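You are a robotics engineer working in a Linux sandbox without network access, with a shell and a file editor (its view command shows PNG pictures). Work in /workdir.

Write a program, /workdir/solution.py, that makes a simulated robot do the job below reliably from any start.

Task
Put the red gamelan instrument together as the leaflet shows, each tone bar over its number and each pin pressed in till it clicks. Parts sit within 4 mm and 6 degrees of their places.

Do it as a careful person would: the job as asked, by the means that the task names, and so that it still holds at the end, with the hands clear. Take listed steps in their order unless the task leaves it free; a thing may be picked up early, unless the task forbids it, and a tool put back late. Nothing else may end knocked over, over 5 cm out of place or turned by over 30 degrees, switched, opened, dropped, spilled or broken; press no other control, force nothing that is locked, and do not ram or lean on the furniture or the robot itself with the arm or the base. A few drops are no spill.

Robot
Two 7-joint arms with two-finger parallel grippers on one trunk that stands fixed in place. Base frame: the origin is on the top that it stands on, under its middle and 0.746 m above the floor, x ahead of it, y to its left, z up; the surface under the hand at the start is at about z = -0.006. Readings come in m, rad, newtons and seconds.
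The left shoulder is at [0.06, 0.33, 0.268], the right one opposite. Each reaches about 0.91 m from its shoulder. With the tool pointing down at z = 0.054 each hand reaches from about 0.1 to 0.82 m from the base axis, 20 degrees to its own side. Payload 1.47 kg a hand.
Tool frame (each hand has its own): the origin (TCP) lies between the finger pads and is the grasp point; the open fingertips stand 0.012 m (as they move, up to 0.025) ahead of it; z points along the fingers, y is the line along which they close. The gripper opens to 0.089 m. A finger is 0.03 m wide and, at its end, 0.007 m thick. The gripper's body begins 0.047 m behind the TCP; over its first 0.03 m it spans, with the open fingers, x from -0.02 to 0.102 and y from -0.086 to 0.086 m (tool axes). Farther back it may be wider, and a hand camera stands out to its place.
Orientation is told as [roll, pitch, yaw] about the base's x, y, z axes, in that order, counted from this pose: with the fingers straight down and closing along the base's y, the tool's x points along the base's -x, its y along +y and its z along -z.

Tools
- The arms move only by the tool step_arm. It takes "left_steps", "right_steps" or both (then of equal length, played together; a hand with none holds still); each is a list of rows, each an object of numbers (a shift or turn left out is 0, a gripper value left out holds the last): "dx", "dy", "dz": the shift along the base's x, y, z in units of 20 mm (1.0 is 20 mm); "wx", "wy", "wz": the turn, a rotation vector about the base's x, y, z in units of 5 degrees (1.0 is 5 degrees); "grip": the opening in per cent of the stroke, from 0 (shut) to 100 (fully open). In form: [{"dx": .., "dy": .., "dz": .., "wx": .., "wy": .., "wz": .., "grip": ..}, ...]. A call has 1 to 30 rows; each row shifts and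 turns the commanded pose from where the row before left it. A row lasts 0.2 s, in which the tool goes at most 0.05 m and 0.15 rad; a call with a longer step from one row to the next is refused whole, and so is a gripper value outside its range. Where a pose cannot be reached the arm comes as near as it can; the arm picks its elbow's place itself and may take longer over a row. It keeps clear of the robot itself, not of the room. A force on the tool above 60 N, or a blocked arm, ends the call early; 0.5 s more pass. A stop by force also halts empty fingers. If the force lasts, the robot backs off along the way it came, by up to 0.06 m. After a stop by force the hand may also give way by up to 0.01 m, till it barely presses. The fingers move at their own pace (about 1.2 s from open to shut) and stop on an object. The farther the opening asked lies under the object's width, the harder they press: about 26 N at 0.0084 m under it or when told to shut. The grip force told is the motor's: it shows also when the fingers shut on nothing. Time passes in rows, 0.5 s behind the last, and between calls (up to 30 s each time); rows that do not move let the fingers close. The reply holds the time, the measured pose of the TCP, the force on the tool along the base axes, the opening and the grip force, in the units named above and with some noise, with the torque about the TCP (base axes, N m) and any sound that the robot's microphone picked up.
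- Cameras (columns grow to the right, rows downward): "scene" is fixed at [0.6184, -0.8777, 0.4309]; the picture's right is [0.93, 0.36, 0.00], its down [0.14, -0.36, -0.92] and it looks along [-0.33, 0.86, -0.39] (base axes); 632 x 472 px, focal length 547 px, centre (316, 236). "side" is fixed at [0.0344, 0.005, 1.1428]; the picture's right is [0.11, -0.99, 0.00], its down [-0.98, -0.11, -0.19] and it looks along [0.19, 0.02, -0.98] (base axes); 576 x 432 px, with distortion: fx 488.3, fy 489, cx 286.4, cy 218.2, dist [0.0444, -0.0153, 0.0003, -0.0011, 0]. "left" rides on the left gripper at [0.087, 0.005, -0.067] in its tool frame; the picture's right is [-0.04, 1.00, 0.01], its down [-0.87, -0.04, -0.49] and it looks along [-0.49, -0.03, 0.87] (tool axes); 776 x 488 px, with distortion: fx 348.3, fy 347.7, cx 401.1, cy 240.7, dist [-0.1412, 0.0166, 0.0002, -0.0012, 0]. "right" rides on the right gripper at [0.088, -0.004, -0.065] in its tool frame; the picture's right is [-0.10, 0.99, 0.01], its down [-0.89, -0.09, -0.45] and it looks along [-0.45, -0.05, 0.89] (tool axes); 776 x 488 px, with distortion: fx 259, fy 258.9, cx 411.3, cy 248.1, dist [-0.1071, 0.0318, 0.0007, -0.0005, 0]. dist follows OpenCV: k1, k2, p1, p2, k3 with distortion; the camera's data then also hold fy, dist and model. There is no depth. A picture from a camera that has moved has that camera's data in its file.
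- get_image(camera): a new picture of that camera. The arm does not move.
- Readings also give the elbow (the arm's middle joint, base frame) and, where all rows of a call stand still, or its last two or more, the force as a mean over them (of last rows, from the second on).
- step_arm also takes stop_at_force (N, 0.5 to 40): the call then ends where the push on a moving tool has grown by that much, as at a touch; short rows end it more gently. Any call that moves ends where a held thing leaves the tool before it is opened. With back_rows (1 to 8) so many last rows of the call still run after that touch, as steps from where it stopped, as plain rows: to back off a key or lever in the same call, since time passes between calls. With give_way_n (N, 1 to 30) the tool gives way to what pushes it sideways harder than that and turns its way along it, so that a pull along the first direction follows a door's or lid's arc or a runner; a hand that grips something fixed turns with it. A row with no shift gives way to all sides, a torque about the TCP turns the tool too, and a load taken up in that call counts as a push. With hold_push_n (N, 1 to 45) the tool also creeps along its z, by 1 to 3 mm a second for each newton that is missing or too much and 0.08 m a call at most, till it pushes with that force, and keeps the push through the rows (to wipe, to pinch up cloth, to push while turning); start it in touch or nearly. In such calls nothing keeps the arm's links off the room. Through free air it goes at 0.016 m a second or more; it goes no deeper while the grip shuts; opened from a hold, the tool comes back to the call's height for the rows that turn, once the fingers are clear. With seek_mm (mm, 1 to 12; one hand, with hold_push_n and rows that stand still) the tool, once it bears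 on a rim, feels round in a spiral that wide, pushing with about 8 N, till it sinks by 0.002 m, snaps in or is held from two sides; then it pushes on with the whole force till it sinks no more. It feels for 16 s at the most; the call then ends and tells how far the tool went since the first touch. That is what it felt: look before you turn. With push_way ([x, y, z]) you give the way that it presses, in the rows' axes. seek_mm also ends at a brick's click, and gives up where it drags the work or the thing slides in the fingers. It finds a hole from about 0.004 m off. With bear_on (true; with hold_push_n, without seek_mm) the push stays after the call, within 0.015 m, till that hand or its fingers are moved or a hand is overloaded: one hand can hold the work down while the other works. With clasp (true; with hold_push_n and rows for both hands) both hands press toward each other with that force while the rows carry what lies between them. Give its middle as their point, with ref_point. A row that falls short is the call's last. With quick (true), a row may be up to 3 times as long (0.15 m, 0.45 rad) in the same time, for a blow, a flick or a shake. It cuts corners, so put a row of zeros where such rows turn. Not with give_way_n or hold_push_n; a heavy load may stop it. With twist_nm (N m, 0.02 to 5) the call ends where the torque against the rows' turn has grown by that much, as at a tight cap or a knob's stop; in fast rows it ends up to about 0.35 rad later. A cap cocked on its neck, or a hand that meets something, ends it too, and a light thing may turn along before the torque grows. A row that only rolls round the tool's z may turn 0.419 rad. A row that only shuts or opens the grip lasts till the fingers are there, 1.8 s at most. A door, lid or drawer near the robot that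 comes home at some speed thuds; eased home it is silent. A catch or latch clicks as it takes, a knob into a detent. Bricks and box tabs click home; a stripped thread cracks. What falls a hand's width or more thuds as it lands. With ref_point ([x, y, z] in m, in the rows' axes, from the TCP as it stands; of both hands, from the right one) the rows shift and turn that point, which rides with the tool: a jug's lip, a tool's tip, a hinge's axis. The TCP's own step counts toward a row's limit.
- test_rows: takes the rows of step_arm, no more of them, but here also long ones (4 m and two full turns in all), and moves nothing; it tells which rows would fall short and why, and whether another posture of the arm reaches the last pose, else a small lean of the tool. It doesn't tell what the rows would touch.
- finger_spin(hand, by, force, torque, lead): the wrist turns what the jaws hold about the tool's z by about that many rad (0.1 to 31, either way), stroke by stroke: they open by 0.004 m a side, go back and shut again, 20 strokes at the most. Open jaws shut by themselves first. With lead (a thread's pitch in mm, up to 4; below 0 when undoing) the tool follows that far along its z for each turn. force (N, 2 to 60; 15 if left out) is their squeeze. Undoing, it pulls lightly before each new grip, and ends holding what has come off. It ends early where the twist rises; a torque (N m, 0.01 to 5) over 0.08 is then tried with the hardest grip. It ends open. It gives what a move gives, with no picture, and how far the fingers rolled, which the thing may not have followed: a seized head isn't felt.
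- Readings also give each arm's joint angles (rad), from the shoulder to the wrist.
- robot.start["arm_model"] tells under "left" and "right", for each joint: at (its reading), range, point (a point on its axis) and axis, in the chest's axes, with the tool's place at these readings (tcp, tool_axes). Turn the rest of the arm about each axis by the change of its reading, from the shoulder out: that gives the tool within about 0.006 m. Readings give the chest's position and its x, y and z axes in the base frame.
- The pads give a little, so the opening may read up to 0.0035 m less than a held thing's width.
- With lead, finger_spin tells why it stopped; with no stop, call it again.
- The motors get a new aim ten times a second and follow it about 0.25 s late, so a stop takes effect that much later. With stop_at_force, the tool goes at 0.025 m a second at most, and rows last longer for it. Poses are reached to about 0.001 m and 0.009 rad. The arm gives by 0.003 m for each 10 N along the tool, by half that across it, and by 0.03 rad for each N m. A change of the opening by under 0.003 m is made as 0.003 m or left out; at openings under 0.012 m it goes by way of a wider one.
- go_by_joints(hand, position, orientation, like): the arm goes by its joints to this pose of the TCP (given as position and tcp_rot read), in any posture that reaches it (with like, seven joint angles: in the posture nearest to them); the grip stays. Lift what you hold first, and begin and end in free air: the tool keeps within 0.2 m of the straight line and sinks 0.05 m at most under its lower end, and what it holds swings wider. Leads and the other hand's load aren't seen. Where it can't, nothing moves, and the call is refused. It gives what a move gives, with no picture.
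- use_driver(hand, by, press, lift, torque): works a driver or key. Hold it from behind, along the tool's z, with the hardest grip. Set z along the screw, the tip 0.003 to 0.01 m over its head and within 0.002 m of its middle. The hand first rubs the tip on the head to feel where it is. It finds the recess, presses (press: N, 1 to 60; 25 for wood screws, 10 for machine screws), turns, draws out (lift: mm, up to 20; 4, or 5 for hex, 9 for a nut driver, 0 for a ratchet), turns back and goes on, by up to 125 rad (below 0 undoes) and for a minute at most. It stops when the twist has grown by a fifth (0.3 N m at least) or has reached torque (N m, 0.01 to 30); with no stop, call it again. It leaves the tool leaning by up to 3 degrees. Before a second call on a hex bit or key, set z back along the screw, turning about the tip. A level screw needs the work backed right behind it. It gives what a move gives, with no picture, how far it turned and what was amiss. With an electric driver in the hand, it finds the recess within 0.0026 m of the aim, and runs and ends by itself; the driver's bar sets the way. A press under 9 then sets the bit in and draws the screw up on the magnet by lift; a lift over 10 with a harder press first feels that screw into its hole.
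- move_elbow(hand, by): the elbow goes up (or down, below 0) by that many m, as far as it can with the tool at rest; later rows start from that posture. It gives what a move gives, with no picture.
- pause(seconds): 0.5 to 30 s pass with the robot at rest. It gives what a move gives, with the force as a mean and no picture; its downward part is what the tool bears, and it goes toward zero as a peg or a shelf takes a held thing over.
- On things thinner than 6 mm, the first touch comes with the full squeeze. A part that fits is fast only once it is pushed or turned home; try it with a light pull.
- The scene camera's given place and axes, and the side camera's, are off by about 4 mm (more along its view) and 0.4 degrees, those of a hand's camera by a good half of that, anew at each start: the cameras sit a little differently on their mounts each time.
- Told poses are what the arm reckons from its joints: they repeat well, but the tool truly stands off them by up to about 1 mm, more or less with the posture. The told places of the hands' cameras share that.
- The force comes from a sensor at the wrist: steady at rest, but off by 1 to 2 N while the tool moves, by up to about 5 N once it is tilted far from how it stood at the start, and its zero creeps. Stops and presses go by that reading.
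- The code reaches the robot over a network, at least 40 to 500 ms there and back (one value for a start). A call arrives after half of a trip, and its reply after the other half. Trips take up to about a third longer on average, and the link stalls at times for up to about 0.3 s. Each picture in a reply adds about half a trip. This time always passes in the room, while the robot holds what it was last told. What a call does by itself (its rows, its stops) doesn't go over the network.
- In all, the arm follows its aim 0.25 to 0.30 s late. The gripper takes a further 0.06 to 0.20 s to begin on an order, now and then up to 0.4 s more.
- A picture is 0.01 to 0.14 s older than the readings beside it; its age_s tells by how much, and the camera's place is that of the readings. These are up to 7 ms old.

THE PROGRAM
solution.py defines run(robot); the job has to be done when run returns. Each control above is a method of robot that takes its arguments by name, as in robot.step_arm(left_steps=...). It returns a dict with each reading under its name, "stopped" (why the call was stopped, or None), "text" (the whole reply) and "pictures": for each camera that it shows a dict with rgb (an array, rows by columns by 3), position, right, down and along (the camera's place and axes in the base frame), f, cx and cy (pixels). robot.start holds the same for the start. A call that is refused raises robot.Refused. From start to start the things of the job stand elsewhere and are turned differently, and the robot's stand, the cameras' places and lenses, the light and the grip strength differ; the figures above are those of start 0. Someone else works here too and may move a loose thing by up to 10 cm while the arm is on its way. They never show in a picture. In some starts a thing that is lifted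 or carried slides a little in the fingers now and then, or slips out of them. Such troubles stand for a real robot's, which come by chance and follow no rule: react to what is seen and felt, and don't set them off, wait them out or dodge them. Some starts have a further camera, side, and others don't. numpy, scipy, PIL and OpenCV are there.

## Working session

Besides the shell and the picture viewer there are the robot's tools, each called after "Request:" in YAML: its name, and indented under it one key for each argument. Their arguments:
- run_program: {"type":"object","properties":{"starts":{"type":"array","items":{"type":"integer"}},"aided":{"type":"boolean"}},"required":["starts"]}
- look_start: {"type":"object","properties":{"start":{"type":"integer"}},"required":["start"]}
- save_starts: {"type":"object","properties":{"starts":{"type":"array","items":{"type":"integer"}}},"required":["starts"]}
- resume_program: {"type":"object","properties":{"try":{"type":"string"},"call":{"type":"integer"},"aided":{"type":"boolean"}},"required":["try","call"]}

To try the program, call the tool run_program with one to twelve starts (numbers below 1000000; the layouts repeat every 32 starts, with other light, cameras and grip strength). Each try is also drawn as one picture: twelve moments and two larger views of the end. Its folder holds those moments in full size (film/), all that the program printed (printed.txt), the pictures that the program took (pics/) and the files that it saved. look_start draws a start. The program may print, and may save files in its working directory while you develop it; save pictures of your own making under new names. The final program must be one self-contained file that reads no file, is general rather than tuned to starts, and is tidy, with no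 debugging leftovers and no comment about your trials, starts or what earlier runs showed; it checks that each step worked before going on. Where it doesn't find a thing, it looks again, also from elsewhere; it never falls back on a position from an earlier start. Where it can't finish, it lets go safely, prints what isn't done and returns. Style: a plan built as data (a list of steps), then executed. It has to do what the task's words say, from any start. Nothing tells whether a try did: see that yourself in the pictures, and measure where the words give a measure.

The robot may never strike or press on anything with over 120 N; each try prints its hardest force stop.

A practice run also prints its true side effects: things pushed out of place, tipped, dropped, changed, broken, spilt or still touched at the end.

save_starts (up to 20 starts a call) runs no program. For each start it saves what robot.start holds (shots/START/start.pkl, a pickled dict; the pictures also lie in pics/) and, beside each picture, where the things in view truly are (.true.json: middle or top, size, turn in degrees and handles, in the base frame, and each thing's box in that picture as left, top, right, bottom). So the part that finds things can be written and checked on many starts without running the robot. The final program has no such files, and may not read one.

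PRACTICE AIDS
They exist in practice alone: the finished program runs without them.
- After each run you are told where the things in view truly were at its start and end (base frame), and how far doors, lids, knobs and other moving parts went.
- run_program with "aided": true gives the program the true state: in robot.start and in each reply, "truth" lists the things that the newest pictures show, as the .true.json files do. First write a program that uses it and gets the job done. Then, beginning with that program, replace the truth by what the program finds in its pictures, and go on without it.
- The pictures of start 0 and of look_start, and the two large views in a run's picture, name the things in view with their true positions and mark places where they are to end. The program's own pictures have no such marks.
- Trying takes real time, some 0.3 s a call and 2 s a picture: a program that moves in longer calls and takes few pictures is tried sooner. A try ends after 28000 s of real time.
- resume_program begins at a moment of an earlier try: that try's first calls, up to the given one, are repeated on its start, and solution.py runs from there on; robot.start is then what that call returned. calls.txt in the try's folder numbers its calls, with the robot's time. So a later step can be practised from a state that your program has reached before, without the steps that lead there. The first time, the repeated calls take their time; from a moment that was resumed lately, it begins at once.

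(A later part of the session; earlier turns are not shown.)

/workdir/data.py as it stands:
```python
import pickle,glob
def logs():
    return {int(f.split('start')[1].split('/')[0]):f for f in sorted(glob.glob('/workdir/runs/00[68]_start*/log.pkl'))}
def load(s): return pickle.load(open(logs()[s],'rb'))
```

```bash
cd /workdir && cat src/25_shape.py && cat /tmp/a.py && cat exp/at.py && cat dev.py
```

```text
class Paint:
    """A surface colour: the mix (tint) in which it stands out, and its bounds.

    The bounds are those of a third of the log brightness, log red/green and log green/blue.
    A middling paint has more of its tint than some backgrounds, and less than others.
    """
    MEASURES = np.array([[1 / 9, 1, 0], [1 / 9, -1, 1], [1 / 9, 0, -1]])

    def __init__(self, tint, low=(-FAR,) * 3, high=(FAR,) * 3, middling=False):
        self.tint, self.low, self.high, self.middling = map(np.array, (tint, low, high, middling))

    def suits(self, colours):
        measures = colours @ self.MEASURES
        return np.clip(1 - np.maximum(self.low - measures, measures - self.high).max(-1) / 0.15, 0, 1)


class Shape:
    """How a thing looks: outlines in its xy plane, drawn out along z or, if round, spun about y.

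    Each piece is (segments, paint, depth, half, wall): how far the paint reaches inward, half the
    piece's thickness, and whether it is a wall rather than a mark on the two faces. Pieces of the
    sunk paint may be hidden while the thing stands up; trust rates them by the others and by how upright it is.
    """

    def __init__(self, pieces, scale=1.0, is_round=False, lenience=0.05, sunk=None, trust=lambda others, up: 0):
        self.is_round, self.lenience, self.trust = is_round, lenience, trust
        self.sunk = np.array([piece[1] is sunk for piece in pieces])
        self.segments = scale * np.concatenate([piece[0] for piece in pieces])
        paints, depth, self.wall = (np.array([p[k] for p in pieces for _ in p[0]]) for k in (1, 2, 4))
        half = np.concatenate([np.broadcast_to(p[3], p[0].shape[:2]) for p in pieces])
        self.paint = Paint(*zip(*((p.tint, p.low, p.high, p.middling) for p in paints)))
        self.depth, self.half = scale * depth, scale * half
        self.middles, self.lengths = self.segments.mean(1), norm(self.segments[:, 1] - self.segments[:, 0])
        self.normals = np.cross(self.segments[:, 1] - self.segments[:, 0], EZ)
        joined = norm(self.segments[:, 0] - np.roll(self.segments[:, 1], 1, 0)) < 1e-6
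        self.joins = np.arange(len(joined))[:, None] - np.c_[joined, 0 * joined]
        self.centre = (self.middles.min(0) + self.middles.max(0)) / 2
        self.radius = norm(self.middles - self.centre).max()
        self.members = np.repeat(np.eye(len(pieces)), [len(piece[0]) for piece in pieces], 0)
        self.members /= self.members.sum(0)

    def edges(self, frames, eye):
        """The segments that show from the eye."""
        if self.is_round:
            spun = axes(frames[..., :3, 1], eye - frames[..., :3, 3])[..., [1, 2, 0]]
            frames = pose(spun, frames[..., :3, 3])
        eye = (eye - frames[..., None, :3, 3]) @ frames[..., :3, :3]
        front = np.where(eye[..., 2] >= 0, 1, -1)
        wall_shows = self.wall & (((eye - self.middles) * self.normals).sum(-1) > 0)
        z = self.half * np.where(wall_shows, -front, front)[..., self.joins]
        local = self.segments + z[..., None] * EZ
        local = np.where(front[..., None, None] > 0, local, local[..., ::-1, :])
        return carry(frames, local.reshape(local.shape[:-3] + (-1, 3))).reshape(local.shape)

    def shares(self, views, frames, width):
        """How well the pictures show each piece at each pose, up to 1."""
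        total, count = np.zeros(frames.shape[:-2] + (1,)), 0.15
        for view in views:
            segments = self.edges(frames, view.eye)
            ends = view.project(segments)
            middle, along = (ends[..., 0, :] + ends[..., 1, :]) / 2, ends[..., 1, :] - ends[..., 0, :]
            zoom = view.focal[0] / norm(frames[..., None, None, :3, 3] - view.eye)
            outward = unit(along)[..., ::-1] * [-1, 1] * zoom
            inside = pick(view.log, middle - outward * np.minimum(width, self.depth)[:, None])
            contrast = ((inside - pick(view.log, middle + outward * width)) * self.paint.tint).sum(-1)
            shows = np.maximum(np.tanh(np.where(self.paint.middling, np.abs(contrast), contrast)), -0.2) * self.paint.suits(inside)
            seen = view.sees(segments[..., 0, :], middle) * norm(along) / (zoom[..., 0] * self.lengths)
            total, count = total + (shows * seen) @ self.members, count + seen @ self.members
        return np.maximum(total / count, 0 * self.sunk)

    def match(self, views, frames, width):
        """The same for the whole thing; every piece has to show."""
        shares = self.shares(views, frames, width)
        credit = self.sunk * self.trust(shares[..., ~self.sunk].mean(-1, keepdims=True), frames[..., 2, 1:2])
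        return np.exp(np.log(np.maximum(shares, credit) + self.lenience).mean(-1)) - self.lenience

    def climb(self, views, frames, widths, freedom=np.ones(6)):
        """Moves each pose to where it matches best, in random steps along the room's axes."""
        random = np.random.default_rng(0)
        for width in widths:
            twists = random.normal(size=(40, 6)) * freedom * np.repeat([0.6 * width, width / self.radius], 3)
            twists *= random.random((40, 6)) < np.linspace(0, 0.7, 40)[:, None] ** 0.5
            pivots = pose(at=carry(frames, self.centre))[:, None]
            guesses = pivots @ nudge(twists) @ inv(pivots) @ frames[:, None]
            scores = self.match(views, guesses, width)
            frames = guesses[np.arange(len(frames)), scores.argmax(1)]
        return frames, scores.max(1)

    def fit(self, views, frame, spread, reaches=(4, 3, 2, 2)):
        """The pose near frame that fits the pictures' edges, and the share of edges that it meets."""
        twist, share = fit_edges(views, lambda t, view: self.edges(frame @ nudge(t), view.eye), self.paint.tint, spread, reaches)
        return frame @ nudge(twist), share


class Blob(Shape):
    """A round patch. Unlike a band of shadow, it stands out along each of its diameters."""

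    def __init__(self, radius, paint, scale):
        rim = circle(radius, 16)
        super().__init__([(rim[k::8], paint, radius / 2, 0, False) for k in range(8)], scale)

    def match(self, views, frames, width):
        shares = self.shares(views, frames, max(width, 0.4 * self.radius))
        return 0.7 * shares.min(-1) + 0.3 * shares.mean(-1)


def best_views(views, points, count):
    """The views that show the points most fully, nearly and steeply."""
    ways = [view.eye - points.mean(0) for view in views]
    merits = [view.sees(points).mean() ** 3 * unit(way)[2] ** 2 / norm(way) for view, way in zip(views, ways)]
    return [views[k] for k in np.argsort(merits)[::-1][:count] if merits[k] > 0.2 * max(merits)]


def top_few(frames, scores, count):
    return frames[np.argsort(-scores)[:count]]


from dev import *
c=ev('034_start141',126); st=c['job'].stock; R=c['job'].room; kind,views=c['args'][:2]
w=lambda p: norm((p-[0.201,-0.002,0])[...,:2])<0.05
for h in kind.head.find(views,R.table_z,w,4):
    print(show(h),R.table_z,R.scale)
    print([v.colour(h.centre[None]) for v in views],[v.colour(h.centre[None]+[0.02,0,0]) for v in views])
    F=pose(UPRIGHT.T,h.centre); print(kind.shape.shares(views,F,0.002))
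    for r in (0.0015,0.002,0.003):
        b=Blob(r,GLINT,R.scale); fr,sc=b.climb(views,pose(at=h.centre+box((-.002,0,.002),(-.002,0,.002),(0.036,0.04))),[0.001]*4,UNTURNED); print(r,sc.max(),fr[sc.argmax()][:3,3]*1e3)
# at.py run:e:x,y,z ... : views of a take_stock event round a point, with what is found now
from dev import *
np.set_printoptions(precision=2); ims=[]
for a in sys.argv[1:]:
    r,e,p=a.split(':'); cen=np.array(eval(p))*MM; c=ev(r,e); st=c['job'].stock; kind,views=c['args'][:2]; f=st.take_stock(*c['args'])
    print(a,[ (show(p),p.frame[:3,1]) for p in f if norm(p.centre-cen)<0.06])
    V=(views if len(views)<4 else best_views(views,cen[None],3))
    for v in V:
        im=crop(v,over(v,f,4,draw(v,np.zeros((1,2,3)),4)),cen,float(os.environ.get('R',0.05)),4,300); ims.append((255*(im/255)**float(os.environ.get('G',0.7))).astype(np.uint8))
    while len(ims)%3: ims.append(ims[0]*0)
mont(ims,'v/a.png',3)
import glob,pickle,sys,time
from data import *
from mont import mont
_src=''.join(open(f).read() for f in sorted(glob.glob('/workdir/src/*.py')))+'\nOPT = {}\n'+open('/workdir/tap.py').read()
open('/tmp/all.py','w').write(_src); exec(compile(_src,'/tmp/all.py','exec'))
def ev(run,n): return undump(glob.glob(f'/workdir/runs/{run}/d/e{n}_*')[0])
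def evs(run,name): return sorted(glob.glob(f'/workdir/runs/{run}/d/e*_{name}.gz'),key=lambda f:(f.split('/')[3],int(f.split('/e')[-1].split('_')[0])))
np.set_printoptions(precision=3,suppress=True,linewidth=170)
def tool_of(st,h): return pose(Rotation.from_euler('xyz',st[h+'_tcp_rot']).as_matrix()@TOOL_DOWN,st[h+'_position'])
def views_of(s):
    L=load(s); st0=pickle.load(open(f'/workdir/shots/{s}/start.pkl','rb')); arms={h:Arm(h,st0) for h in HANDS}; out=[]
    for p in L:
        st=p['state']; h=p['cam']; o=OTHER[h]
        balls=np.concatenate([MAST]+[a.column for a in arms.values()]+[arms[k].link_balls(np.array([st[k+'_joint angles']]))[0] for k in HANDS]+[place_balls(tool_of(st,o),hand_balls(0.089))])
        v=View(h,p,[Solid(carry(tool_of(st,h),b)) for b in hand_boxes(st[h+'_gripper_width'],0.003)],balls); v.tag=p['tag']; v.raw=p['rgb']; v.state=st; out.append(v)
    import tru
    return out,tru.truth(s)
def draw(v,segs,scale=2,col=(255,255,255),im=None):
    if im is None: im=cv2.resize(np.ascontiguousarray(v.raw[...,::-1]),None,fx=scale,fy=scale,interpolation=cv2.INTER_CUBIC)
    P=((v.project(segs)+0.5)*scale-0.5)*16
    for (a,b),ok in zip(P.astype(int),v.sees(segs.mean(1))):
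        if ok and a.min()>0 and b.min()>0: cv2.line(im,tuple(a),tuple(((a+b)//2)),col,1,cv2.LINE_AA,4)
    return im
def crop(v,im,p,r,scale=2,out=None):
    c=v.project(np.asarray(p))*scale; r=int(r/norm(p-v.eye)*v.focal[0]*scale)
    c=cv2.getRectSubPix(im,(2*r,2*r),tuple(np.clip(c,0,np.array(im.shape[1::-1])-1).astype(float)))
    return c if out is None else cv2.resize(c,(out,out),interpolation=cv2.INTER_CUBIC if out>2*r else cv2.INTER_AREA)
def quick_cal(V,t):
    sc=t['size'][0]/0.49; yaw=np.radians(t['yaw'])
    F=pose(turn(EZ,yaw),[*t['centre'][:2],t['foot_top_z'][0]+0.0555*sc])@pose(at=[0,0.025*sc,0])
    def model(p,v):
        k=5+6*HANDS.index(v.camera)
        return carry(v.frame@inv(nudge(p[k:k+6]))@inv(v.frame)@F@pose(turn(EZ,p[3])*(sc+p[4]),p[:3]),TROUGH.segments)
    m=[2*MM,2*MM,3*MM,.005,.005,.005]
    p,q=fit_edges(V,model,TROUGH.paint.tint,[.01,.01,.01,.03,.002]+m+m,[8,6,4,3,2,2])
    for v in V: k=5+6*HANDS.index(v.camera); v.frame=v.frame@nudge(p[k:k+6])
    return F@pose(turn(EZ,p[3]),p[:3]),sc+p[4]
def plane(v,F,sc,xr,yr,res,step=None):
    xs=np.arange(xr[0],xr[1],res); ys=np.arange(yr[1],yr[0],-res)
    X=carry(F,np.stack([*np.meshgrid(xs,ys),np.zeros((len(ys),len(xs)))],-1)*MM*sc); uv=v.project(X).astype(np.float32)
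    im=cv2.remap(np.ascontiguousarray(v.raw[...,::-1]),uv[...,0],uv[...,1],cv2.INTER_CUBIC)
    if step:
        for x in np.arange(np.ceil(xr[0]/step)*step,xr[1],step):
            c=int(round((x-xr[0])/res)); im[::5,min(c,im.shape[1]-1)]=255; cv2.putText(im,f'{x:.0f}',(c,10),0,0.35,(0,255,255),1)
        for y in np.arange(np.ceil(yr[0]/step)*step,yr[1],step):
            r=int(round((yr[1]-y)/res)); im[min(r,im.shape[0]-1),::5]=255; cv2.putText(im,f'{y:.0f}',(0,r),0,0.35,(0,255,255),1)
    return im
import os
def prepared(s):
    f=f'/tmp/prep{s}.pkl'
    if os.path.exists(f):
        D,tr,F,sc=pickle.load(open(f,'rb')); V=[]
        for d in D:
            v=View.__new__(View); v.__dict__.update(d); v.rgb=cv2.GaussianBlur(v.raw.astype(np.float32),(0,0),0.6); v.log=np.log(v.rgb+12); V.append(v)
        return V,tr,F,sc
    import tru
    V,tr=views_of(s); room=Room(); O=[v for v in V if v.tag=='over']; room.find_trough(O); room.find_furniture(O,[Arm(h,tru.start(s)) for h in HANDS])
    for v in V: v.block(room.screens)
    room.calibrate(V); F,sc=room.trough,room.scale
    pickle.dump(([{k:x for k,x in v.__dict__.items() if k not in('rgb','log')} for v in V],tr,F,sc),open(f,'wb')); return V,tr,F,sc
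def pic(run,n):
    return cv2.imdecode(pickle.load(open(f'/workdir/runs/{run}/d/v{n}.pkl','rb'))[1]['rgb'],1)[...,::-1].copy()
def over(v,parts,scale=1,im=None,col=(255,0,255)):
    for p in parts: im=draw(v,p.kind.shape.edges(p.frame,v.eye),scale,col,im)
    return im
def raw_view(run,n,job):
    cam,p=pickle.load(open(f'/workdir/runs/{run}/d/v{n}.pkl','rb')); p['rgb']=cv2.imdecode(p['rgb'],1); v=View(cam,p,[],MAST[:1]); v.raw=p['rgb']
    if cam in job.room.camera_fixes: v.correct(*job.room.camera_fixes[cam])
    return v
```

```bash
cd /workdir && cat src/70_stock.py src/90_job.py
```

```text
# --------------------------------------------------------------------------
# Keeping track of the parts
# --------------------------------------------------------------------------

TILES = np.array([(-0.17, 0.14, 0), (-0.15, 0.42, 0), (0.17, 0.42, 0), (0.13, 0.14, 0)])
SIDE = {"left": np.array([1, 1, 1]), "right": np.array([1, -1, 1])}


class Stock:
    """Where the parts were last seen, and the looking that keeps this up to date."""

    def __init__(self, body, room):
        self.body, self.room = body, room
        self.loose, self.overviews = [], []

    @property
    def believed(self):
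        return [part for part in self.loose if part.score > part.kind.sure - 0.04]

    def measure_room(self):
        """Finds the furniture and the trough, and takes pictures of the whole table."""
        body, room, views = self.body, self.room, []
        for hand in HANDS:
            views += body.sweep([hand], (0.31, 0.08, 0) * SIDE[hand] + self.jitter(0.02), [(0, 0.04, 0.5) * SIDE[hand]])
        room.find_trough(views)
        views.append(body.look("scene"))
        room.find_furniture(views)
        for hand in HANDS[::-1]:
            x, y, z = room.trough[:3, 3]
            q, _ = body.arms[hand].solve(pose(TOOL_DOWN, [(x, np.clip(0.05 * SIDE[hand][1], y - 0.12, y + 0.12), z + 0.15)]))
            for q[0, 6] in np.copysign(1.9, body.joints(hand)[6]) * np.array([1, 0, -1]):
                body.travel(hand, q)
                views.append(body.look(hand))
            views += self.scan(TILES * SIDE[hand])
        room.calibrate(views)
        room.find_furniture(views)
        self.overviews = views[3:]
        for view in self.overviews:
            view.block(room.screens)

    def jitter(self, size):
        return self.body.random.uniform(-size, size, 3) * [1, 1, 0]

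    def scan(self, tiles, height=0.38):
        """Pictures from above of these places, which are told from the trough's middle."""
        views = []
        for tile in tiles:
            with suppress(NoWay):
                views += self.body.sweep(HANDS, np.append(self.room.trough[:2, 3], self.room.table_z) + tile, [height * EZ])
        return views

    def take_stock(self, kind, views, tries, centre=np.zeros(3), radius=FAR):
        """Brings what is known of this kind's family within the radius in line with the views."""
        def wanted(points):
            return (norm((points - centre)[..., :2]) < radius) & self.room.on_table(points)

        earlier = [part for part in self.loose if part.kind in kind.family and wanted(part.centre)]
        earlier = {part: near for part in earlier if (near := best_views(views, part.points, kind.view_count))}
        self.loose = [part for part in self.loose if part not in earlier]
        others = [Part(part.kind, part.frame) for part in self.loose + self.room.seated if part.kind in kind.family]
        again = [part.kind.polish(near, part.frame[None]) for part, near in earlier.items()]
        fresh = kind.family[len(kind.family) // 2].find(views, self.room.table_z, wanted, tries, others, again)
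        fresh = [Part(part.kind, part.frame, part.score, vague=part.vague) for part in fresh]
        self.loose += fresh
        return fresh

    def views_round(self, part):
        """Close pictures of the part from three sides; for a pin they go along the gaps between the things."""
        along, back = part.frame[:3, 1], self.room.trough[:3, 1]
        across = unit(np.cross(along, EZ) if abs(along[2]) < 0.7 else part.frame[:3, 2] * [1, 1, 0])
        across = self.room.trough[:3, 0] if isinstance(part.kind, Pin) else across
        outward = back * np.sign(back @ (part.centre - self.room.trough[:3, 3]))
        offsets = -part.kind.view_spread * across, 0.03 * outward, part.kind.view_spread * across
        offsets = [offset + 0.265 * EZ + self.jitter(0.01) for offset in offsets]
        return self.body.sweep(HANDS, part.centre, offsets, along * isinstance(part.kind, Mallet))

    def seek(self, kind, reluctance):
        """Looks till parts of this kind show clearly: where they were, round there, then all over the table."""
        feet = [(arm.shoulder, 0.095) for arm in self.body.arms.values()]
        sure, deceptive = kind.sure, list(feet)
        for _ in range(30):
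            leads = [part for part in self.loose if part.kind is kind
                     and (part.score > sure or all(norm((place - part.centre)[:2]) > radius for place, radius in deceptive))]
            if not leads:
                if sure < kind.enough + 0.03:
                    break
                tiles = np.concatenate([TILES * SIDE[hand] for hand in HANDS])
                self.take_stock(kind, self.scan([tile + self.jitter(0.1) for tile in tiles for _ in range(2)], 0.3), 30)
                sure, deceptive = sure - 0.06, list(feet)
                continue
            lead = min(leads, key=lambda part: reluctance(part) - 10 * min(part.score, sure))
            deceptive.append((lead.centre, 0.04))
            with suppress(NoWay):
                views = self.views_round(lead)
                clear = [part for part in self.take_stock(kind, views, 4, lead.centre, 0.07) if part.kind is kind and part.score > sure]
                if clear:
                    return clear, views
                if lead.score > sure:
                    self.take_stock(kind, views, 12, lead.centre, 0.2)
            if lead in self.loose:
                self.loose.remove(lead)
        raise Missing(f"no {kind.name} is in sight")

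    def sits(self, step, views):
        """Whether the views show the step's part in its seat."""
        return step.kind.sits(views, self.room.trough_drift(views) @ self.room.place(step.seat))

    def inspect(self, step):
        """The same, from new pictures all round the seat; a trough that has been moved is found again."""
        views = self.views_round(Part(step.kind, self.room.place(step.seat)))
        try:
            self.room.follow_trough(views)
        except Setback:
            self.room.follow_trough(self.scan(box([0], (-0.12, 0, 0.12), [0]), 0.45), 0.13)
            views = self.views_round(Part(step.kind, self.room.place(step.seat)))
        return self.sits(step, views)

    def elbow_room(self, points):
        """How far the bare table top reaches round each of the points."""
        steps = np.arange(-0.9, 0.9, 0.005)
        cells = box(steps, steps, [self.room.table_z]).reshape(len(steps), len(steps), 3)
        bare = np.any([view.sees(cells) & (view.colour(cells) @ (GREEN - RED) > 0.15) for view in self.overviews], 0)
        bare = ndimage.binary_closing(bare) & self.room.on_table(cells, 0.03)
        for part in self.loose:
            bare[tuple(np.searchsorted(steps[:-1], part.points[:, :2].T - 0.0025))] = False
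        return ndimage.map_coordinates(0.005 * ndimage.distance_transform_edt(bare), (points[..., :2].T + 0.9) / 0.005, order=1).T


# --------------------------------------------------------------------------
# The job
# --------------------------------------------------------------------------

Step = namedtuple("Step", "task kind seat entry engaged push pinned", defaults=[None])
LIGHT_TOUCH, TOUCH, FIRM_PUSH, ATTEMPTS = 4.0, 6.0, 53.0, 12
PECKS = np.array([(0, 0), (0, 0), (3, 0), (-3, 0), (1.5, 2.7), (-1.5, -2.7), (-1.5, 2.7), (1.5, -2.7), (6, 0), (-6, 0), (9, 0), (-9, 0)]) * MM


def build_plan(scale):
    """The leaflet's steps.

    A seat is told in the trough's frame. A part enters at entry above it, is led in with the force push,
    and may be let go once it is lower than engaged. A pin goes through the bar of the step pinned, and is
    then pressed till it clicks.
    """
    bars = []
    bars += [Bar(scale, index, bars) for index in range(7)]
    pin, scroll, mallet = Pin(scale), Scroll(scale), Mallet(scale)
    laying = [Step(f"lay {bar.name} over its number", bar, pose(at=(x, 0, 0.008)), 0.019, 0.004, 4) for bar, x in zip(bars, BAR_X)]
    pinning = [Step(f"press in the pin of {step.kind.name}", pin, pose(UPRIGHT, (x, -y, 0.022)), 0.032, PIN_ENGAGED, 8, step)
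               for step, x, y in zip(laying, BAR_X, BAR_HOLE_Y)]
    return [*laying, *pinning,
            Step("fit the left scroll", scroll, pose(UPRIGHT, -MORTISE_X * EX), 0.022, 0.007, 10),
            Step("fit the right scroll", scroll, HALF_TURN @ pose(UPRIGHT, -MORTISE_X * EX), 0.022, 0.007, 10),
            Step("lay the mallet in its cradles", mallet, pose(turn(EZ, -np.pi / 2), (-0.008, -0.108, -0.0205)), 0.014, 0.009, 4)]


class Job:
    def __init__(self, robot):
        self.room = Room()
        self.body = Body(robot, self.room)
        self.stock = Stock(self.body, self.room)
        self.planner = Planner(self.body, self.room, self.stock)
        self.attitudes, self.attempts, self.begun = dict.fromkeys(HANDS, TOOL_DOWN), Counter(), set()

    def creep(self, hand, goal, force=TOUCH, speed=0.025):
        """Moves toward the goal till the hand feels that force; returns how far short it stays."""
        self.body.glide(hand, goal, speed, stop_at_force=force)
        return norm(self.body.tool(hand)[:3, 3] - goal[:3, 3])

    def measure_load(self, hand, view):
        """Finds how the load lies between the pads, along which it may have slid or turned."""
        load, tool = self.body.loads[hand], self.body.tool(hand)
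        shape, pads = load.kind.shape, tool @ pose(at=0.018 * EZ)
        x, z, pitch = combos(np.arange(-12, 13, 2) * MM, np.arange(-6, 11, 2) * MM, np.arange(-32, 33, 4) * DEGREE)
        slips = pose(turn(EY, pitch), np.c_[x, 0 * x, z]) @ inv(pads) @ tool @ load.frame
        doubts = 0.3 * np.tanh(norm(np.c_[2 * x, z, 0.04 * pitch]) / 0.01)
        held = slips[np.argmax(shape.match([view], pads @ slips, 0.002) - doubts)]
        twist, share = fit_edges([view], lambda twist, _: shape.edges(pads @ nudge(twist) @ held, view.eye), shape.paint.tint,
                                 (0.002, 0.0004, 0.002, 0.002, 0.02, 0.003), (8, 5, 3))
        if share < 0.3:
            raise Setback(f"the {load.kind.name} has turned in the fingers")
        load.frame = inv(tool) @ pads @ nudge(twist) @ held

    def take_hold(self, hand, part):
        """Notes the part as the hand's load; the pads have centred it and set it square."""
        kind, tool = part.kind, self.body.tool(hand)
        held, pads = inv(tool) @ part.frame, pose(at=0.018 * EZ)
        across = unit(held[1, :3] * [1, 0, 1]) if kind.shape.is_round else np.round(held[1, :3])
        across = held[:3, :3] @ across
        if across[1] > 0.97:
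            held = pads @ nudge(np.r_[0, 0, 0, np.cross(across, EY)]) @ inv(pads) @ held
        points = carry(held, kind.points)
        y = points[(np.abs(points[:, 0]) < FINGER_HALF) & (points[:, 2] < tip_reach(self.body.opening(hand))), 1]
        self.body.loads[hand] = Part(kind, shifted(held, -(y.min() + y.max()) / 2 * EY) if len(y) else held)

    def pick_up(self, part, way, clutter):
        body, hand, tool = self.body, way.hand, part.frame @ way.grasp["tool"]
        self.planner.misses.append(tool)
        body.travel(hand, way.postures)
        body.grip(hand, way.opening)
        if self.creep(hand, backed(tool, STANDOFF)) > 0.005:
            raise Setback(f"the hand met something above the {part.kind.name}")
        view = body.look(hand)
        sight = np.linspace(part.points[::5], view.eye, 30)
        in_sight = view.sees(sight[0]) & (clutter.distance(sight[2:]) > 0.003).all(0)
        if in_sight.mean() > 0.6 and not part.kind.shows(view, part.frame):
            raise Setback(f"the {part.kind.name} is no longer where it was")
        if self.creep(hand, tool, LIGHT_TOUCH) > 0.004 or body.grip(hand, 0) < EMPTY:
            self.creep(hand, backed(body.tool(hand), STANDOFF), 20)
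            raise Setback(f"the fingers did not get hold of the {part.kind.name}")
        self.stock.loose.remove(part)
        self.take_hold(hand, part)
        self.attitudes[hand] = tool[:3, :3]
        if self.creep(hand, shifted(body.tool(hand), 0.03 * EZ), 40) > 0.015:
            self.stock.loose.append(self.let_go(hand, -STANDOFF * tool[:3, 2]))
            raise Setback(f"the {part.kind.name} does not come free")
        body.rise(hand)
        self.planner.misses.pop()

    def let_go(self, hand, away):
        """Opens the fingers a little and draws them back by that shift; returns the part as it was left."""
        body = self.body
        load, tool, body.loads[hand] = body.loads[hand], body.tool(hand), None
        body.grip(hand, eased(body.opening(hand), 0.005))
        self.creep(hand, shifted(body.tool(hand), away), 20)
        return Part(load.kind, tool @ load.frame)

    def set_down(self, hand):
        """Lowers the load onto a free place on the table or, with none in reach, onto what is below it."""
        body = self.body
        goal = self.planner.resting_place(hand, body.loads[hand], self.attitudes[hand])
        tool = goal.tool if goal.cost < NEVER else shifted(body.tool(hand), (goal.tool - body.tool(hand))[2, 3] * EZ)
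        self.planner.rests.append(tool[:3, 3])
        if goal.cost < NEVER:
            body.travel(hand, goal.postures)
        if self.creep(hand, shifted(tool, 0.01 * EZ)) < 0.005:
            self.creep(hand, shifted(tool, -0.04 * EZ), 3, 0.01)
        self.stock.loose.append(self.let_go(hand, 0.03 * EZ))

    def hand_over(self, giver, seat):
        body, taker, load = self.body, OTHER[giver], self.body.loads[giver]
        cost, grasp, postures = self.planner.meeting(giver, load.kind, inv(load.frame), body.opening(giver), seat)
        if cost >= NEVER:
            raise Setback(f"the {load.kind.name} cannot be handed over as it is held")
        body.travel(giver, postures[giver][::-1])
        offered = body.tool(giver)
        body.rise(taker)
        body.grip(taker, eased(grasp["width"], 0.006))
        body.follow(taker, body.route(taker, postures[taker][0], True))
        if body.off_by(giver, offered) > 0.004:
            raise Setback(f"the {giver} hand does not keep still")
        tool = body.tool(giver) @ load.frame @ grasp["tool"]
        body.move(taker, backed(tool, 0.03), 0.05)
        if self.creep(taker, tool, LIGHT_TOUCH) < 0.003:
            with suppress(Slip):
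                body.grip(taker, 0)
        if abs(body.opening(taker) - grasp["width"]) > 0.005:
            body.grip(taker, eased(grasp["width"], 0.006))
            self.creep(taker, backed(body.tool(taker), STANDOFF), 20)
            raise Setback(f"the {taker} hand did not get hold of the {load.kind.name}")
        self.take_hold(taker, Part(load.kind, tool @ inv(grasp["tool"])))
        self.attitudes[taker] = TOOL_DOWN
        self.let_go(giver, -STANDOFF * body.tool(giver)[:3, 2])
        return taker

    def make_room(self, part, clutter):
        """Slides the pins' block back by a finger's breadth if it hems the part in; tells whether it did."""
        body, back, (hand, goal) = self.body, self.room.trough[:3, 1], self.planner.wedging(part, clutter)
        if goal.cost >= NEVER or self.attempts["make room"] >= 3:
            return False
        self.attempts["make room"] += 1
        body.travel(hand, goal.postures)
        body.grip(hand, 0)
        if self.creep(hand, backed(goal.tool, STANDOFF)) < 0.005 and self.creep(hand, goal.tool, LIGHT_TOUCH) < 0.004:
            self.creep(hand, shifted(goal.tool, 0.026 * back), TOUCH, 0.01)
            self.creep(hand, shifted(body.tool(hand), -0.004 * back))
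        self.creep(hand, backed(body.tool(hand), STANDOFF), 20)
        return True

    def lift(self, kind, seat, reluctance):
        """Picks up a part of this kind, for the seat or, with none, to shift it; returns the way it was taken.

        If another kind of part lies over it, that one is picked up instead, to be shifted.
        """
        parts, views = self.stock.seek(kind, reluctance)
        clutters = {part: Clutter(self.room, part, views) for part in parts}
        ways = {part: self.planner.choose(part, seat, clutter) for part, clutter in clutters.items()}
        part, way = min(ways.items(), key=lambda option: option[1].cost)
        if seat is not None and way.cost + 3 * self.planner.missed(part) > kind.shift_cost + 6:
            for other in self.stock.believed:
                if other.kind not in kind.family and KDTree(other.points[:, :2]).query(part.points[:, :2])[0].min() < 0.012:
                    return self.lift(other.kind, None, lambda rival: 10 * norm(rival.centre - other.centre))
            if self.make_room(part, clutters[part]):
                return self.lift(kind, seat, reluctance)
        if way.cost >= NEVER:
            self.planner.misses.append(part.frame)
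            raise Setback(f"the fingers cannot get at the {kind.name}")
        self.pick_up(part, way, clutters[part])
        return way

    def fetch(self, kind, seat):
        """Gets a part of this kind into a hand, held ready for the seat; returns the hand."""
        def reluctance(part):
            hemmed_in = self.room.fixtures[1].distance(part.centre) < LANE
            return 0.3 * (self.planner.missed(part) + hemmed_in - norm(part.centre - seat[:3, 3])) + part.vague - (part.score == HANDLED)

        for _ in range(4):
            way = self.lift(kind, seat, reluctance)
            if way.grasp["use"] != SHIFT:
                return way.hand if way.grasp["use"] == FIT else self.hand_over(way.hand, seat)
            self.set_down(way.hand)
        raise Setback(f"no {kind.name} could be fetched")

    def hole_offset(self, laying, view):
        """How far the hole of a bar that is to be pinned lies off its socket."""
        bar, seat = laying.kind, self.room.place(laying.seat)
        seen = bar.seen_near([view], seat)
        return np.zeros(3) if seen is None else carry(seen - seat, -bar.hole_y * EY) * [1, 1, 0]

    def seen_seat(self, seat, view):
        """The seat as the view shows it, which has to be about where it was."""
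        seen = self.room.trough_drift([view]) @ seat
        if norm(seen[:3, 3] - seat[:3, 3]) > 0.005:
            raise Setback("the trough has moved")
        return seen

    def lead_in(self, hand, step, bottom):
        """Pushes a load that has entered on, each time from where the hand has given way to; returns how far short it stays."""
        mark, engaged = step.entry * self.room.scale - 0.002, step.engaged * self.room.scale
        while engaged <= (short := self.body.tool(hand)[2, 3] - bottom) < mark:
            self.creep(hand, shifted(self.body.tool(hand), -(short + 0.005) * EZ), step.push, 0.012)
            mark = short - MM
        return short

    def insert(self, hand, step):
        """Lowers the load into its seat, feeling round if it is blocked; a pin draws its bar into line on the way."""
        body, room, load = self.body, self.room, self.body.loads[hand]
        goal = self.planner.landing(hand, load.kind, inv(load.frame), body.opening(hand), room.place(step.seat))
        if goal.cost >= NEVER:
            raise Setback(f"the {load.kind.name} cannot be fitted as it is held")
        seat, entry = goal.tool @ load.frame, step.entry * room.scale * EZ
        body.travel(hand, goal.postures)
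        for peck in PECKS:
            first = step.task not in self.begun
            self.begun.add(step.task)
            self.creep(hand, shifted(seat @ inv(load.frame), entry + 0.018 * EZ))
            view, aim = body.look(hand), seat
            view.block([Solid(carry(body.tool(hand), load.corners))])
            if isinstance(load.kind, Bar):
                self.measure_load(hand, view)
                aim = self.seen_seat(seat, view)
            elif first:
                self.seen_seat(seat, view)
            tool = aim @ inv(load.frame)
            tool = shifted(tool, unit(tool[:3, :2] @ peck * [1, 1, 0]) * norm(peck))
            stops = [entry + 0.005 * EZ, entry - 0.008 * EZ]
            if step.pinned:
                stops = [*(stops + self.hole_offset(step.pinned, view)), entry - 0.009 * EZ]
            for stop in stops:
                if body.glide(hand, shifted(tool, stop), 0.012, stop_at_force=LIGHT_TOUCH):
                    break
            short = self.lead_in(hand, step, tool[2, 3])
            if short < step.engaged * room.scale:
                return
            body.move(hand, shifted(body.tool(hand), entry + (0.012 - min(short, entry[2])) * EZ), 0.04)
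        raise Setback(f"the {load.kind.name} does not go in")

    def go_over(self, step):
        """Brings an empty hand over the step's seat; returns the hand."""
        options = [(goal.cost, hand, goal.postures) for hand in HANDS
                   for _, goal in self.planner.fittings(hand, step.kind, self.room.place(step.seat))]
        if not options:
            raise NoWay("neither hand gets over the place")
        _, hand, postures = cheapest(options)
        self.body.travel(hand, postures)
        return hand

    def press(self, hand, step):
        """Presses a pin home with the shut fingertips, in small steps that make up for the arm's giving way."""
        body, pin = self.body, Part(step.kind, self.room.place(step.seat))
        top = pose(body.tool(hand)[:3, :3], [*pin.frame[:2, 3], pin.points[:, 2].max()])
        home = backed(top, tip_reach(0) - carry(inv(top), pin.points)[:, 2].min())
        body.grip(hand, 0)
        self.creep(hand, shifted(home, 0.024 * EZ))
        self.creep(hand, shifted(home, -0.008 * EZ), 3, 0.008)
        pushed = np.zeros(6)
        for _ in range(30):
            miss, force = twist_between(body.tool(hand), home), body.force(hand)
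            play = 0.005 if "snap" in body.heard else 0.0025 if force[2] > FIRM_PUSH else 0
            if play or not -0.022 < miss[2] < 0.004:
                break
            push = np.r_[0.9 * miss[:2] + 0.0003 * force[:2], -0.003 if force[2] < FIRM_PUSH - 6 else -0.0015, 0.9 * miss[3:]]
            pushed += push
            if body.step(hand, push, 0.008):
                pushed[:] = 0
        body.step(hand, np.r_[0.012 * EZ, 0, 0, 0] - pushed, 0.06)
        if abs(miss[2]) >= play:
            raise Setback("the pin did not click home")

    def tick_off(self, step):
        self.room.fitted[step.task], self.planner.rests, self.body.heard = step, [], ""
        self.stock.loose = [part for part in self.stock.loose
                            if part.kind is not step.kind or norm(part.centre - self.room.seated[-1].centre) > 0.025]

    def review(self, steps):
        """Looks again at steps that are done; a part that has left its place has to be fitted anew."""
        for step in steps:
            del self.room.fitted[step.task]
            self.stock.loose.append(Part(step.kind, self.room.place(step.seat)))
            if not self.stock.inspect(step):
                raise Setback(f"the {step.kind.name} has left its place")
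            self.tick_off(step)

    def carry_out(self, step):
        """Does one step; if an earlier try got to the seat, it first looks at what that try has left."""
        body, room, stock = self.body, self.room, self.stock
        again = step.task in self.begun
        self.planner.allow_for(step.kind, room.place(step.seat))
        if again and stock.inspect(step):
            if step.pinned:
                self.press(self.go_over(step), step)
        else:
            if again and step.pinned:
                self.review([step.pinned])
            hand = self.fetch(step.kind, room.place(step.seat))
            self.insert(hand, step)
            stock.loose.append(self.let_go(hand, -0.035 * body.tool(hand)[:3, 2]))
            if step.pinned:
                self.press(hand, step)
            body.rise(hand)
            if not (step.pinned or (isinstance(step.kind, Bar) and stock.sits(step, [body.look(hand)])) or stock.inspect(step)):
                raise Setback(f"the {step.kind.name} is not seen in its place")
        self.tick_off(step)

    def recover(self):
        """Empties the hands and lifts them clear; what has slipped out is expected below."""
        body = self.body
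        for hand, load in body.loads.items():
            body.loads[hand] = None
            if load and body.grip(hand, 0) < EMPTY:
                frame = body.tool(hand) @ load.frame
                self.stock.loose.append(Part(load.kind, shifted(frame, (self.room.table_z + 0.02 - frame[2, 3]) * EZ)))
            elif load:
                body.loads[hand] = load
                self.set_down(hand)
            body.rise(hand)

    def withdraw(self):
        for hand in HANDS:
            self.body.park(hand)

    def attempt(self, task, action, *arguments):
        """Tries the action once, starting with empty hands; tells whether it worked."""
        try:
            self.recover()
            action(*arguments)
        except Setback as setback:
            print(f"Trying to {task}: {setback}")
            self.attempts[task] += setback.attempts
            return False
        return True

    def persist(self, task, action):
        return any(self.attempt(task, action) for _ in range(ATTEMPTS))

    def execute(self, plan):
        """Takes the steps in their order, as far as it gets, and at last looks again at the parts that no pin holds."""
        unpinned, finished = [step for step in plan if isinstance(step.kind, (Scroll, Mallet))], False
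        while not finished:
            to_do = [(step.task, self.carry_out, step) for step in plan if step.task not in self.room.fitted]
            to_do.append(("check the finished instrument", self.review, unpinned))
            if self.attempts[to_do[0][0]] >= ATTEMPTS:
                break
            finished = self.attempt(*to_do[0]) and len(to_do) == 1
        if not self.persist("take the hands away", self.withdraw):
            print("Not done: take the hands away")
        print("The instrument is complete." if finished else "Not done: " + "; ".join(task for task, *_ in to_do))


def run(robot):
    job = Job(robot)
    if not job.persist("measure the room", job.stock.measure_room):
        print("Not done: the trough was not found, so nothing is fitted.")
        return
    plan = build_plan(job.room.scale)
    for kind, count in Counter(step.kind.family[0] for step in plan).items():
        job.stock.take_stock(kind, job.stock.overviews, 3 + 3 * count)
    job.execute(plan)
```

```bash
cd /workdir && sed -i 's/print(show(h),/print(h.centre,h.score,/' /tmp/a.py && ./py /tmp/a.py; ./py exp/at.py 034_start141:126:201,-2,15
```

```text
[ 0.201 -0.001  0.004] 0.5817782281346028 -0.006240322789429126 0.9859448009959899
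[array([[3.573, 3.666, 3.581]], dtype=float32), array([[3.706, 3.806, 3.746]], dtype=float32), array([[3.709, 3.776, 3.714]], dtype=float32)] [array([[4.402, 4.903, 4.919]], dtype=float32), array([[4.438, 4.924, 4.943]], dtype=float32), array([[4.487, 5.001, 5.026]], dtype=float32)]
[0.653 0.685 0.451 0.495 0.212 0.197 0.034 0.038 0.395]
0.0015 0.7397027483263495 [201.293  -1.575  43.055]
0.002 0.709886341846375 [201.369  -1.663  43.327]
0.003 0.43753529962967136 [200.752  -1.572  43.456]
034_start141:126:201,-2,15 [('<pin [198.55   4.24  15.24] 0.38>', array([-0.03,  0.27,  0.96])), ('<pin [217.84  -3.07   3.32] 0.41>', array([-0.99,  0.09,  0.05]))]
```

View /workdir/v/a.png

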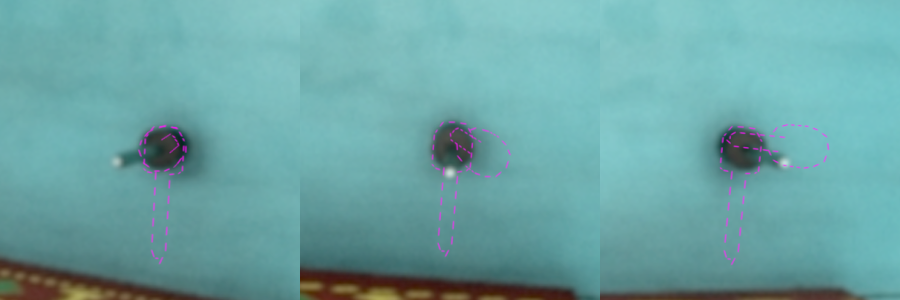

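```bash
cd /workdir && cat src/80_planner.py; grep -n "MAST" src/*.py; grep -n "def on_table" -A8 src/50_room.py
```

```text
# --------------------------------------------------------------------------
# Choosing grasps and postures. Costs of NEVER or more rule an option out.
# --------------------------------------------------------------------------

NEVER, STANDOFF, LEAST_OPENING, COLUMN_BERTH, LANE = 1000.0, 0.05, 0.0125, 0.115, 0.047
Way = namedtuple("Way", "cost hand grasp opening postures")
Goal = namedtuple("Goal", "cost tool postures")
Meeting = namedtuple("Meeting", "cost grasp postures")


def backed(tools, by):
    return tools @ pose(at=-by * EZ)


def lean(tools):
    return np.arccos(np.clip(-tools[..., 2, 2], -1, 1))


def eased(width, margin=0.004):
    """The opening that leaves a margin on each side of this width."""
    return np.clip(width + 2 * margin, LEAST_OPENING, STROKE)


def cheapest(options, default=None):
    return min(options, key=lambda option: option[0], default=default)


def hands_gap(*grasps):
    """The gap between two hands, each given by its pose and by the width that it grips."""
    hands = [(tool, eased(width, 0.006)) for tool, width in grasps]
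    gap = ball_gap(*(place_balls(tool, hand_balls(opening)[6:]) for tool, opening in hands))
    for (tool, opening), (other, other_opening) in itertools.permutations(hands):
        points = carry(inv(other) @ tool, hand_points(np.array([opening]))[0])
        gap = min(gap, *(Solid(corners).distance(points).min() for corners in hand_boxes(other_opening, 0)))
    return gap


class Planner:
    def __init__(self, body, room, stock):
        self.body, self.room, self.stock = body, room, stock
        self.misses, self.rests = [], []

    def missed(self, part):
        """How many tries at this part have failed."""
        return sum(norm(miss[:3, 3] - part.points).min() < 0.036 for miss in self.misses) if part else 0

    def crowding(self, tools, openings, part=None, clutter=None):
        """The cost of how near the hand comes to the table and to all things but the part; each miss widens the berth."""
        points, middle = carry(tools, hand_points(openings)), tools[:, :3, 3].mean(0)

        def clearance(parts):
            others = cloud(other for other in parts if other is not part)
            gap, short = finger_clearance(carry(inv(tools), others[norm(others - middle) < 0.09]), openings)
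            return np.minimum(gap, KDTree(others).query(points, distance_upper_bound=0.02)[0].min(1) - MM), short

        arms = self.body.arms.values()
        solids = [solid for solid in self.room.fixtures + sum((arm.foot for arm in arms), []) if solid.distance(middle) < 0.14]
        balls = [ball for ball in np.concatenate([MAST] + [arm.column for arm in arms]) if norm(ball[:3] - middle) < 0.16]
        (seated, loose), shorts = zip(clearance(self.room.seated), clearance(self.stock.believed))
        fixed = np.min([seated] + [solid.distance(points).min(1) for solid in solids]
                       + [norm(points - ball[:3]).min(1) - ball[3] for ball in balls], 0)
        wood = clutter.distance(points).min(1) - 0.002 * self.missed(part) if clutter else FAR
        floor = points[..., 2].min(1) - self.room.table_z
        return (NEVER * ((fixed < -MM) | (floor < 0.3 * MM)) + 4 * np.exp(-np.maximum(fixed, -MM) / 0.002)
                + 5 * np.exp(-np.maximum(loose, 0) / 0.0015) + (np.maximum(*shorts) / 0.003) ** 2
                + np.interp(wood / MM, (-12, -6, -3, 0, 3, 10), (26, 16, 7, 2, 0.6, 0)))

    def descents(self, hand, tools, standoffs, load=None):
        """Postures for coming down by way of the standoffs to the tool poses, and their costs."""
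        postures, good = self.body.reach(hand, [self.body.hover(standoffs, load), standoffs, tools], low=True)
        span = np.min([norm(tools[:, :2, 3] - arm.shoulder[:2]) for arm in self.body.arms.values()], 0)
        strain = 500 * np.maximum(COLUMN_BERTH - span, 0) + 4 * np.maximum(np.abs(postures[:, -1, 6]) - 2.4, 0)
        return postures, NEVER * ~good + 0.1 * self.body.effort(hand, postures) + 1.5 * lean(tools) + strain

    def landing(self, hand, kind, tool_in_part, width, seat):
        """The best way for a hand that holds a part like this to bring it down on the seat."""
        tools = seat @ kind.spins @ tool_in_part
        tools = tools[lean(tools) <= max(lean(tools).min(), 0.6)]
        postures, costs = self.descents(hand, tools, shifted(tools, STANDOFF * EZ), Part(kind, inv(tool_in_part)))
        costs = costs + self.crowding(tools, np.full(len(tools), eased(width)))
        costs = costs + isinstance(kind, Pin) * np.abs(tools[:, :3, 0] @ self.room.trough[:3, 0])
        return Goal(costs.min(), tools[costs.argmin()], postures[costs.argmin()])

    def fittings(self, hand, kind, seat, square_to=EX):
        """The grasps, closing square to that line, with which the hand gets a part to the seat; each with its landing."""
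        grasps = kind.grasps[kind.grasps["use"] == FIT]
        askew = np.abs(grasps["tool"][:, :3, 1] @ square_to)
        for grasp in sorted(grasps[askew < askew.min() + 0.01], key=lambda grasp: grasp["cost"]):
            goal = self.landing(hand, kind, grasp["tool"], grasp["width"], seat)
            if goal.cost < NEVER:
                yield grasp, goal

    def allow_for(self, kind, seat):
        """Each arm gives the other's shoulder a wide berth, unless neither would then get to the seat."""
        self.body.berth = WIDE_BERTH
        if not any(next(self.fittings(hand, kind, seat), None) for hand in HANDS):
            self.body.berth = NARROW_BERTH

    def meeting(self, giver, kind, tool_in_part, width, seat):
        """The grasp with which the other hand takes the part over, and both hands' postures for that."""
        body, taker = self.body, OTHER[giver]
        fittings = ((grasp, goal) for grasp, goal in self.fittings(taker, kind, seat, tool_in_part[:3, 1])
                    if hands_gap((tool_in_part, width), (grasp["tool"], grasp["width"])) > MM)
        places = box((0.3, 0.38), (-0.1, 0, 0.1), self.room.table_z + np.array([0.185, 0.22, 0.28]))
        turns, options = pose(Rotation.random(4000, body.random).as_matrix()), [(NEVER, Meeting(NEVER, None, None))]
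        for grasp, goal in itertools.islice(fittings, 2):
            holds = {giver: tool_in_part, taker: grasp["tool"]}
            ease = sum((turns @ hold)[:, :3, 2] @ ((0.15, -0.6, -0.8) * SIDE[hand]) for hand, hold in holds.items())
            frames = shifted(top_few(turns, ease, 30)[:, None], places).reshape(-1, 4, 4)
            costs, postures = np.linspace(0, 0.5, len(frames)) + 10 * frames[:, 2, 3] + goal.cost, {}
            for hand, hold in holds.items():
                postures[hand], good = body.reach(hand, [backed(frames @ hold, STANDOFF), frames @ hold])
                bend = postures[hand][..., 5].min(1)
                costs += NEVER * ~good + 0.3 * body.effort(hand, postures[hand]) + 2 * (bend < STRAIGHT_WRIST) + 2 * (bend < 0)
            for hand in holds:
                links, other = body.bulk(hand, postures[hand][:, 1])[:, :13], body.bulk(OTHER[hand], postures[OTHER[hand]][:, 1])
                costs += NEVER * (ball_gap(links, other) < 0.02)
            postures = {hand: q[costs.argmin()] for hand, q in postures.items()}
            options.append((costs.min(), Meeting(grasp["cost"] + goal.cost, grasp, postures)))
        return cheapest(options)[1]

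    def pickups(self, part, use, clutter):
        """The ways to pick the part up for that use, the best first."""
        grasps = part.kind.grasps[part.kind.grasps["use"] == use]
        grasps = np.repeat(grasps[lean(part.frame @ grasps["tool"]) < 0.8], 2)
        tools, snug = part.frame @ grasps["tool"], np.arange(len(grasps)) % 2
        openings = eased(grasps["width"], np.where(snug, 0.003, 0.006))
        costs, ways = grasps["cost"] + 0.4 * snug, []
        for miss in self.misses:
            turned = np.minimum(angle_between(tools, miss), angle_between(tools, miss @ HALF_TURN))
            costs += 2.5 * np.exp(-(norm(tools[:, :3, 3] - miss[:3, 3]) / 0.015) ** 2 - (turned / 0.4) ** 2)
        for batch in np.array_split(np.argsort(costs + 1.5 * lean(tools)), len(costs) // 400 + 1):
            bound = min([way.cost + 5 * (use == FIT) + 0.5 for way in ways], default=NEVER)
            if len(batch) and costs[batch].min() < bound:
                costs[batch] += self.crowding(tools[batch], openings[batch], part, clutter)
            batch = batch[costs[batch] < bound]
            for hand in HANDS if len(batch) else []:
                postures, extra = self.descents(hand, tools[batch], backed(tools[batch], STANDOFF))
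                ways += [Way(costs[k] + more, hand, grasps[k], openings[k], q) for k, more, q in zip(batch, extra, postures) if more < NEVER]
        return sorted(ways, key=lambda way: way.cost)

    def choose(self, part, seat, clutter):
        """The best way to pick the part up so that it gets to the seat, or at least to a better place."""
        best, uses = Way(NEVER, *[None] * 4), [(FIT, 0, 120), (PASS, 0.5, 6)] * (seat is not None and not part.vague)
        shifts = len(self.rests) * any(norm(rest - part.centre) < 0.09 for rest in self.rests)
        for use, trouble, tries in [*uses, (SHIFT, part.kind.shift_cost + 3 * shifts, 1)]:
            patience = dict.fromkeys(HANDS, tries)
            for way in self.pickups(part, use, clutter) if trouble < best.cost else []:
                cost, hold = way.cost + trouble, (way.hand, part.kind, way.grasp["tool"], way.grasp["width"], seat)
                if cost < best.cost and patience[way.hand] > 0:
                    onward = 0 if use == SHIFT else (self.landing if use == FIT else self.meeting)(*hold).cost
                    patience[way.hand] -= 1 if onward >= NEVER else 6
                    if onward < NEVER:
                        best = cheapest([best, way._replace(cost=cost + min(onward, 4))])
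        return best

    def wedging(self, part, clutter):
        """The hand, and its goal, for getting shut fingers between the trough and a long block that hems the part in."""
        trough, side = self.room.trough, TROUGH_HALF[1] * self.room.scale
        x, y, _ = carry(inv(trough), part.centre)
        feet = trough @ pose(at=box(x + np.linspace(-0.06, 0.06, 7), [side], [self.room.table_z - trough[2, 3]]))
        feet = feet[(clutter.distance(carry(feet, box((-0.045, 0, 0.045), [LANE], [0.012]))) < 0).all(1)]
        if not (0 < y - side < LANE and len(feet)):
            return None, Goal(NEVER, None, None)
        out, up, yaw, slant = combos(np.arange(9, 26, 1.5) * MM, (0.004, 0.017), around(4), (0.04, -0.13, -0.26))
        tips = feet[:, None] @ pose(turn(EX, slant) @ turn(EZ, yaw) @ TOOL_DOWN, np.c_[0 * out, out, up])
        tools = backed(tips.reshape(-1, 4, 4), tip_reach(0))
        toppling = np.tile(100 * up - 25 * slant, len(feet))
        costs, options = self.crowding(tools, np.zeros(len(tools)), None, clutter) + toppling, []
        for hand in HANDS:
            postures, extra = self.descents(hand, tools, backed(tools, STANDOFF))
            best = np.argmin(costs + extra)
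            options.append((hand, Goal((costs + extra)[best], tools[best], postures[best])))
        return min(options, key=lambda option: option[1].cost)

    def resting_place(self, hand, load, attitude):
        """Where to set a load down, with the tool in that attitude: on the bare table, in reach of both hands."""
        tips = hand_points(np.array([self.body.opening(hand)]))[0]
        lowest = carry(pose(attitude), np.concatenate([load.points, tips]))[:, 2].min()
        tools = level_poses(np.arange(0.1, 0.7, 0.02), np.arange(-0.7, 0.7, 0.025), self.room.table_z - lowest, range(0, 360, 20))
        tools = tools @ pose(attitude)
        footprint = np.concatenate([load.points[::len(load.points) // 30], box((-0.02, 0.02), (-0.035, 0, 0.035), [0.02])])
        room = self.stock.elbow_room(carry(tools, footprint)).min(1)
        spans = np.array([norm(tools[:, :2, 3] - arm.shoulder[:2]) for arm in self.body.arms.values()])
        costs = 0.08 / (room + MM) + 2 * spans.max(0) + np.minimum(60 * np.maximum(np.abs(spans - 0.46) - 0.21, 0), 4).sum(0)
        costs += 2 * norm(tools[:, :2, 3] - self.body.tool(hand)[:2, 3])
        costs += NEVER * ((room < 0.004) | (np.abs(spans[HANDS.index(hand)] - 0.46) > 0.26))
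        for shunned in [MAST[5], *self.rests]:
            costs += 3 * np.exp(-(norm(tools[:, :2, 3] - shunned[:2]) / 0.1) ** 2)
        best = np.argsort(costs)[np.unique(np.geomspace(200, 8000, 1500).astype(int)) - 200]
        postures, extra = self.descents(hand, tools[best], shifted(tools[best], STANDOFF * EZ), load)
        costs = costs[best] + extra
        return Goal(costs.min(), tools[best][costs.argmin()], postures[costs.argmin()])


src/10_arm.py:9:MAST = np.array([[0.01, 0, z, 0.052] for z in (0.015, 0.05)] + [[x, 0, 0.1, 0.032] for x in (-0.07, -0.025, 0.02, 0.055)]
src/60_body.py:57:        trunk = np.concatenate([MAST, other.column, [[*other.shoulder, self.berth]]])
src/60_body.py:206:        solids, balls = list(self.room.screens), [MAST]
src/80_planner.py:58:        balls = [ball for ball in np.concatenate([MAST] + [arm.column for arm in arms]) if norm(ball[:3] - middle) < 0.16]
src/80_planner.py:188:        for shunned in [MAST[5], *self.rests]:
62:    def on_table(self, points, margin=0.0):
63-        return (np.abs(carry(inv(self.table), points)[..., :2]) < np.array(TABLE_HALF) - margin).all(-1)
64-
65-    def find_trough(self, views):
66-        frames = level_poses(np.arange(0.2, 0.46, 0.025), np.arange(-0.33, 0.34, 0.03), 0.05, np.arange(-122, -57, 8))
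67-        rough = locate(TROUGH_TOP, views, frames, 0.025)
68-        scales, x, z = combos(np.arange(0.88, 1.13, 0.02), np.arange(-0.028, 0.029, 0.004), (-0.007, 0, 0.007))
69-        frames = rough @ pose(at=np.c_[x, 0 * x, z])
70-        best = TROUGH.match(views, frames @ pose(scales[:, None, None] * np.eye(3)), 0.005).argmax()
```

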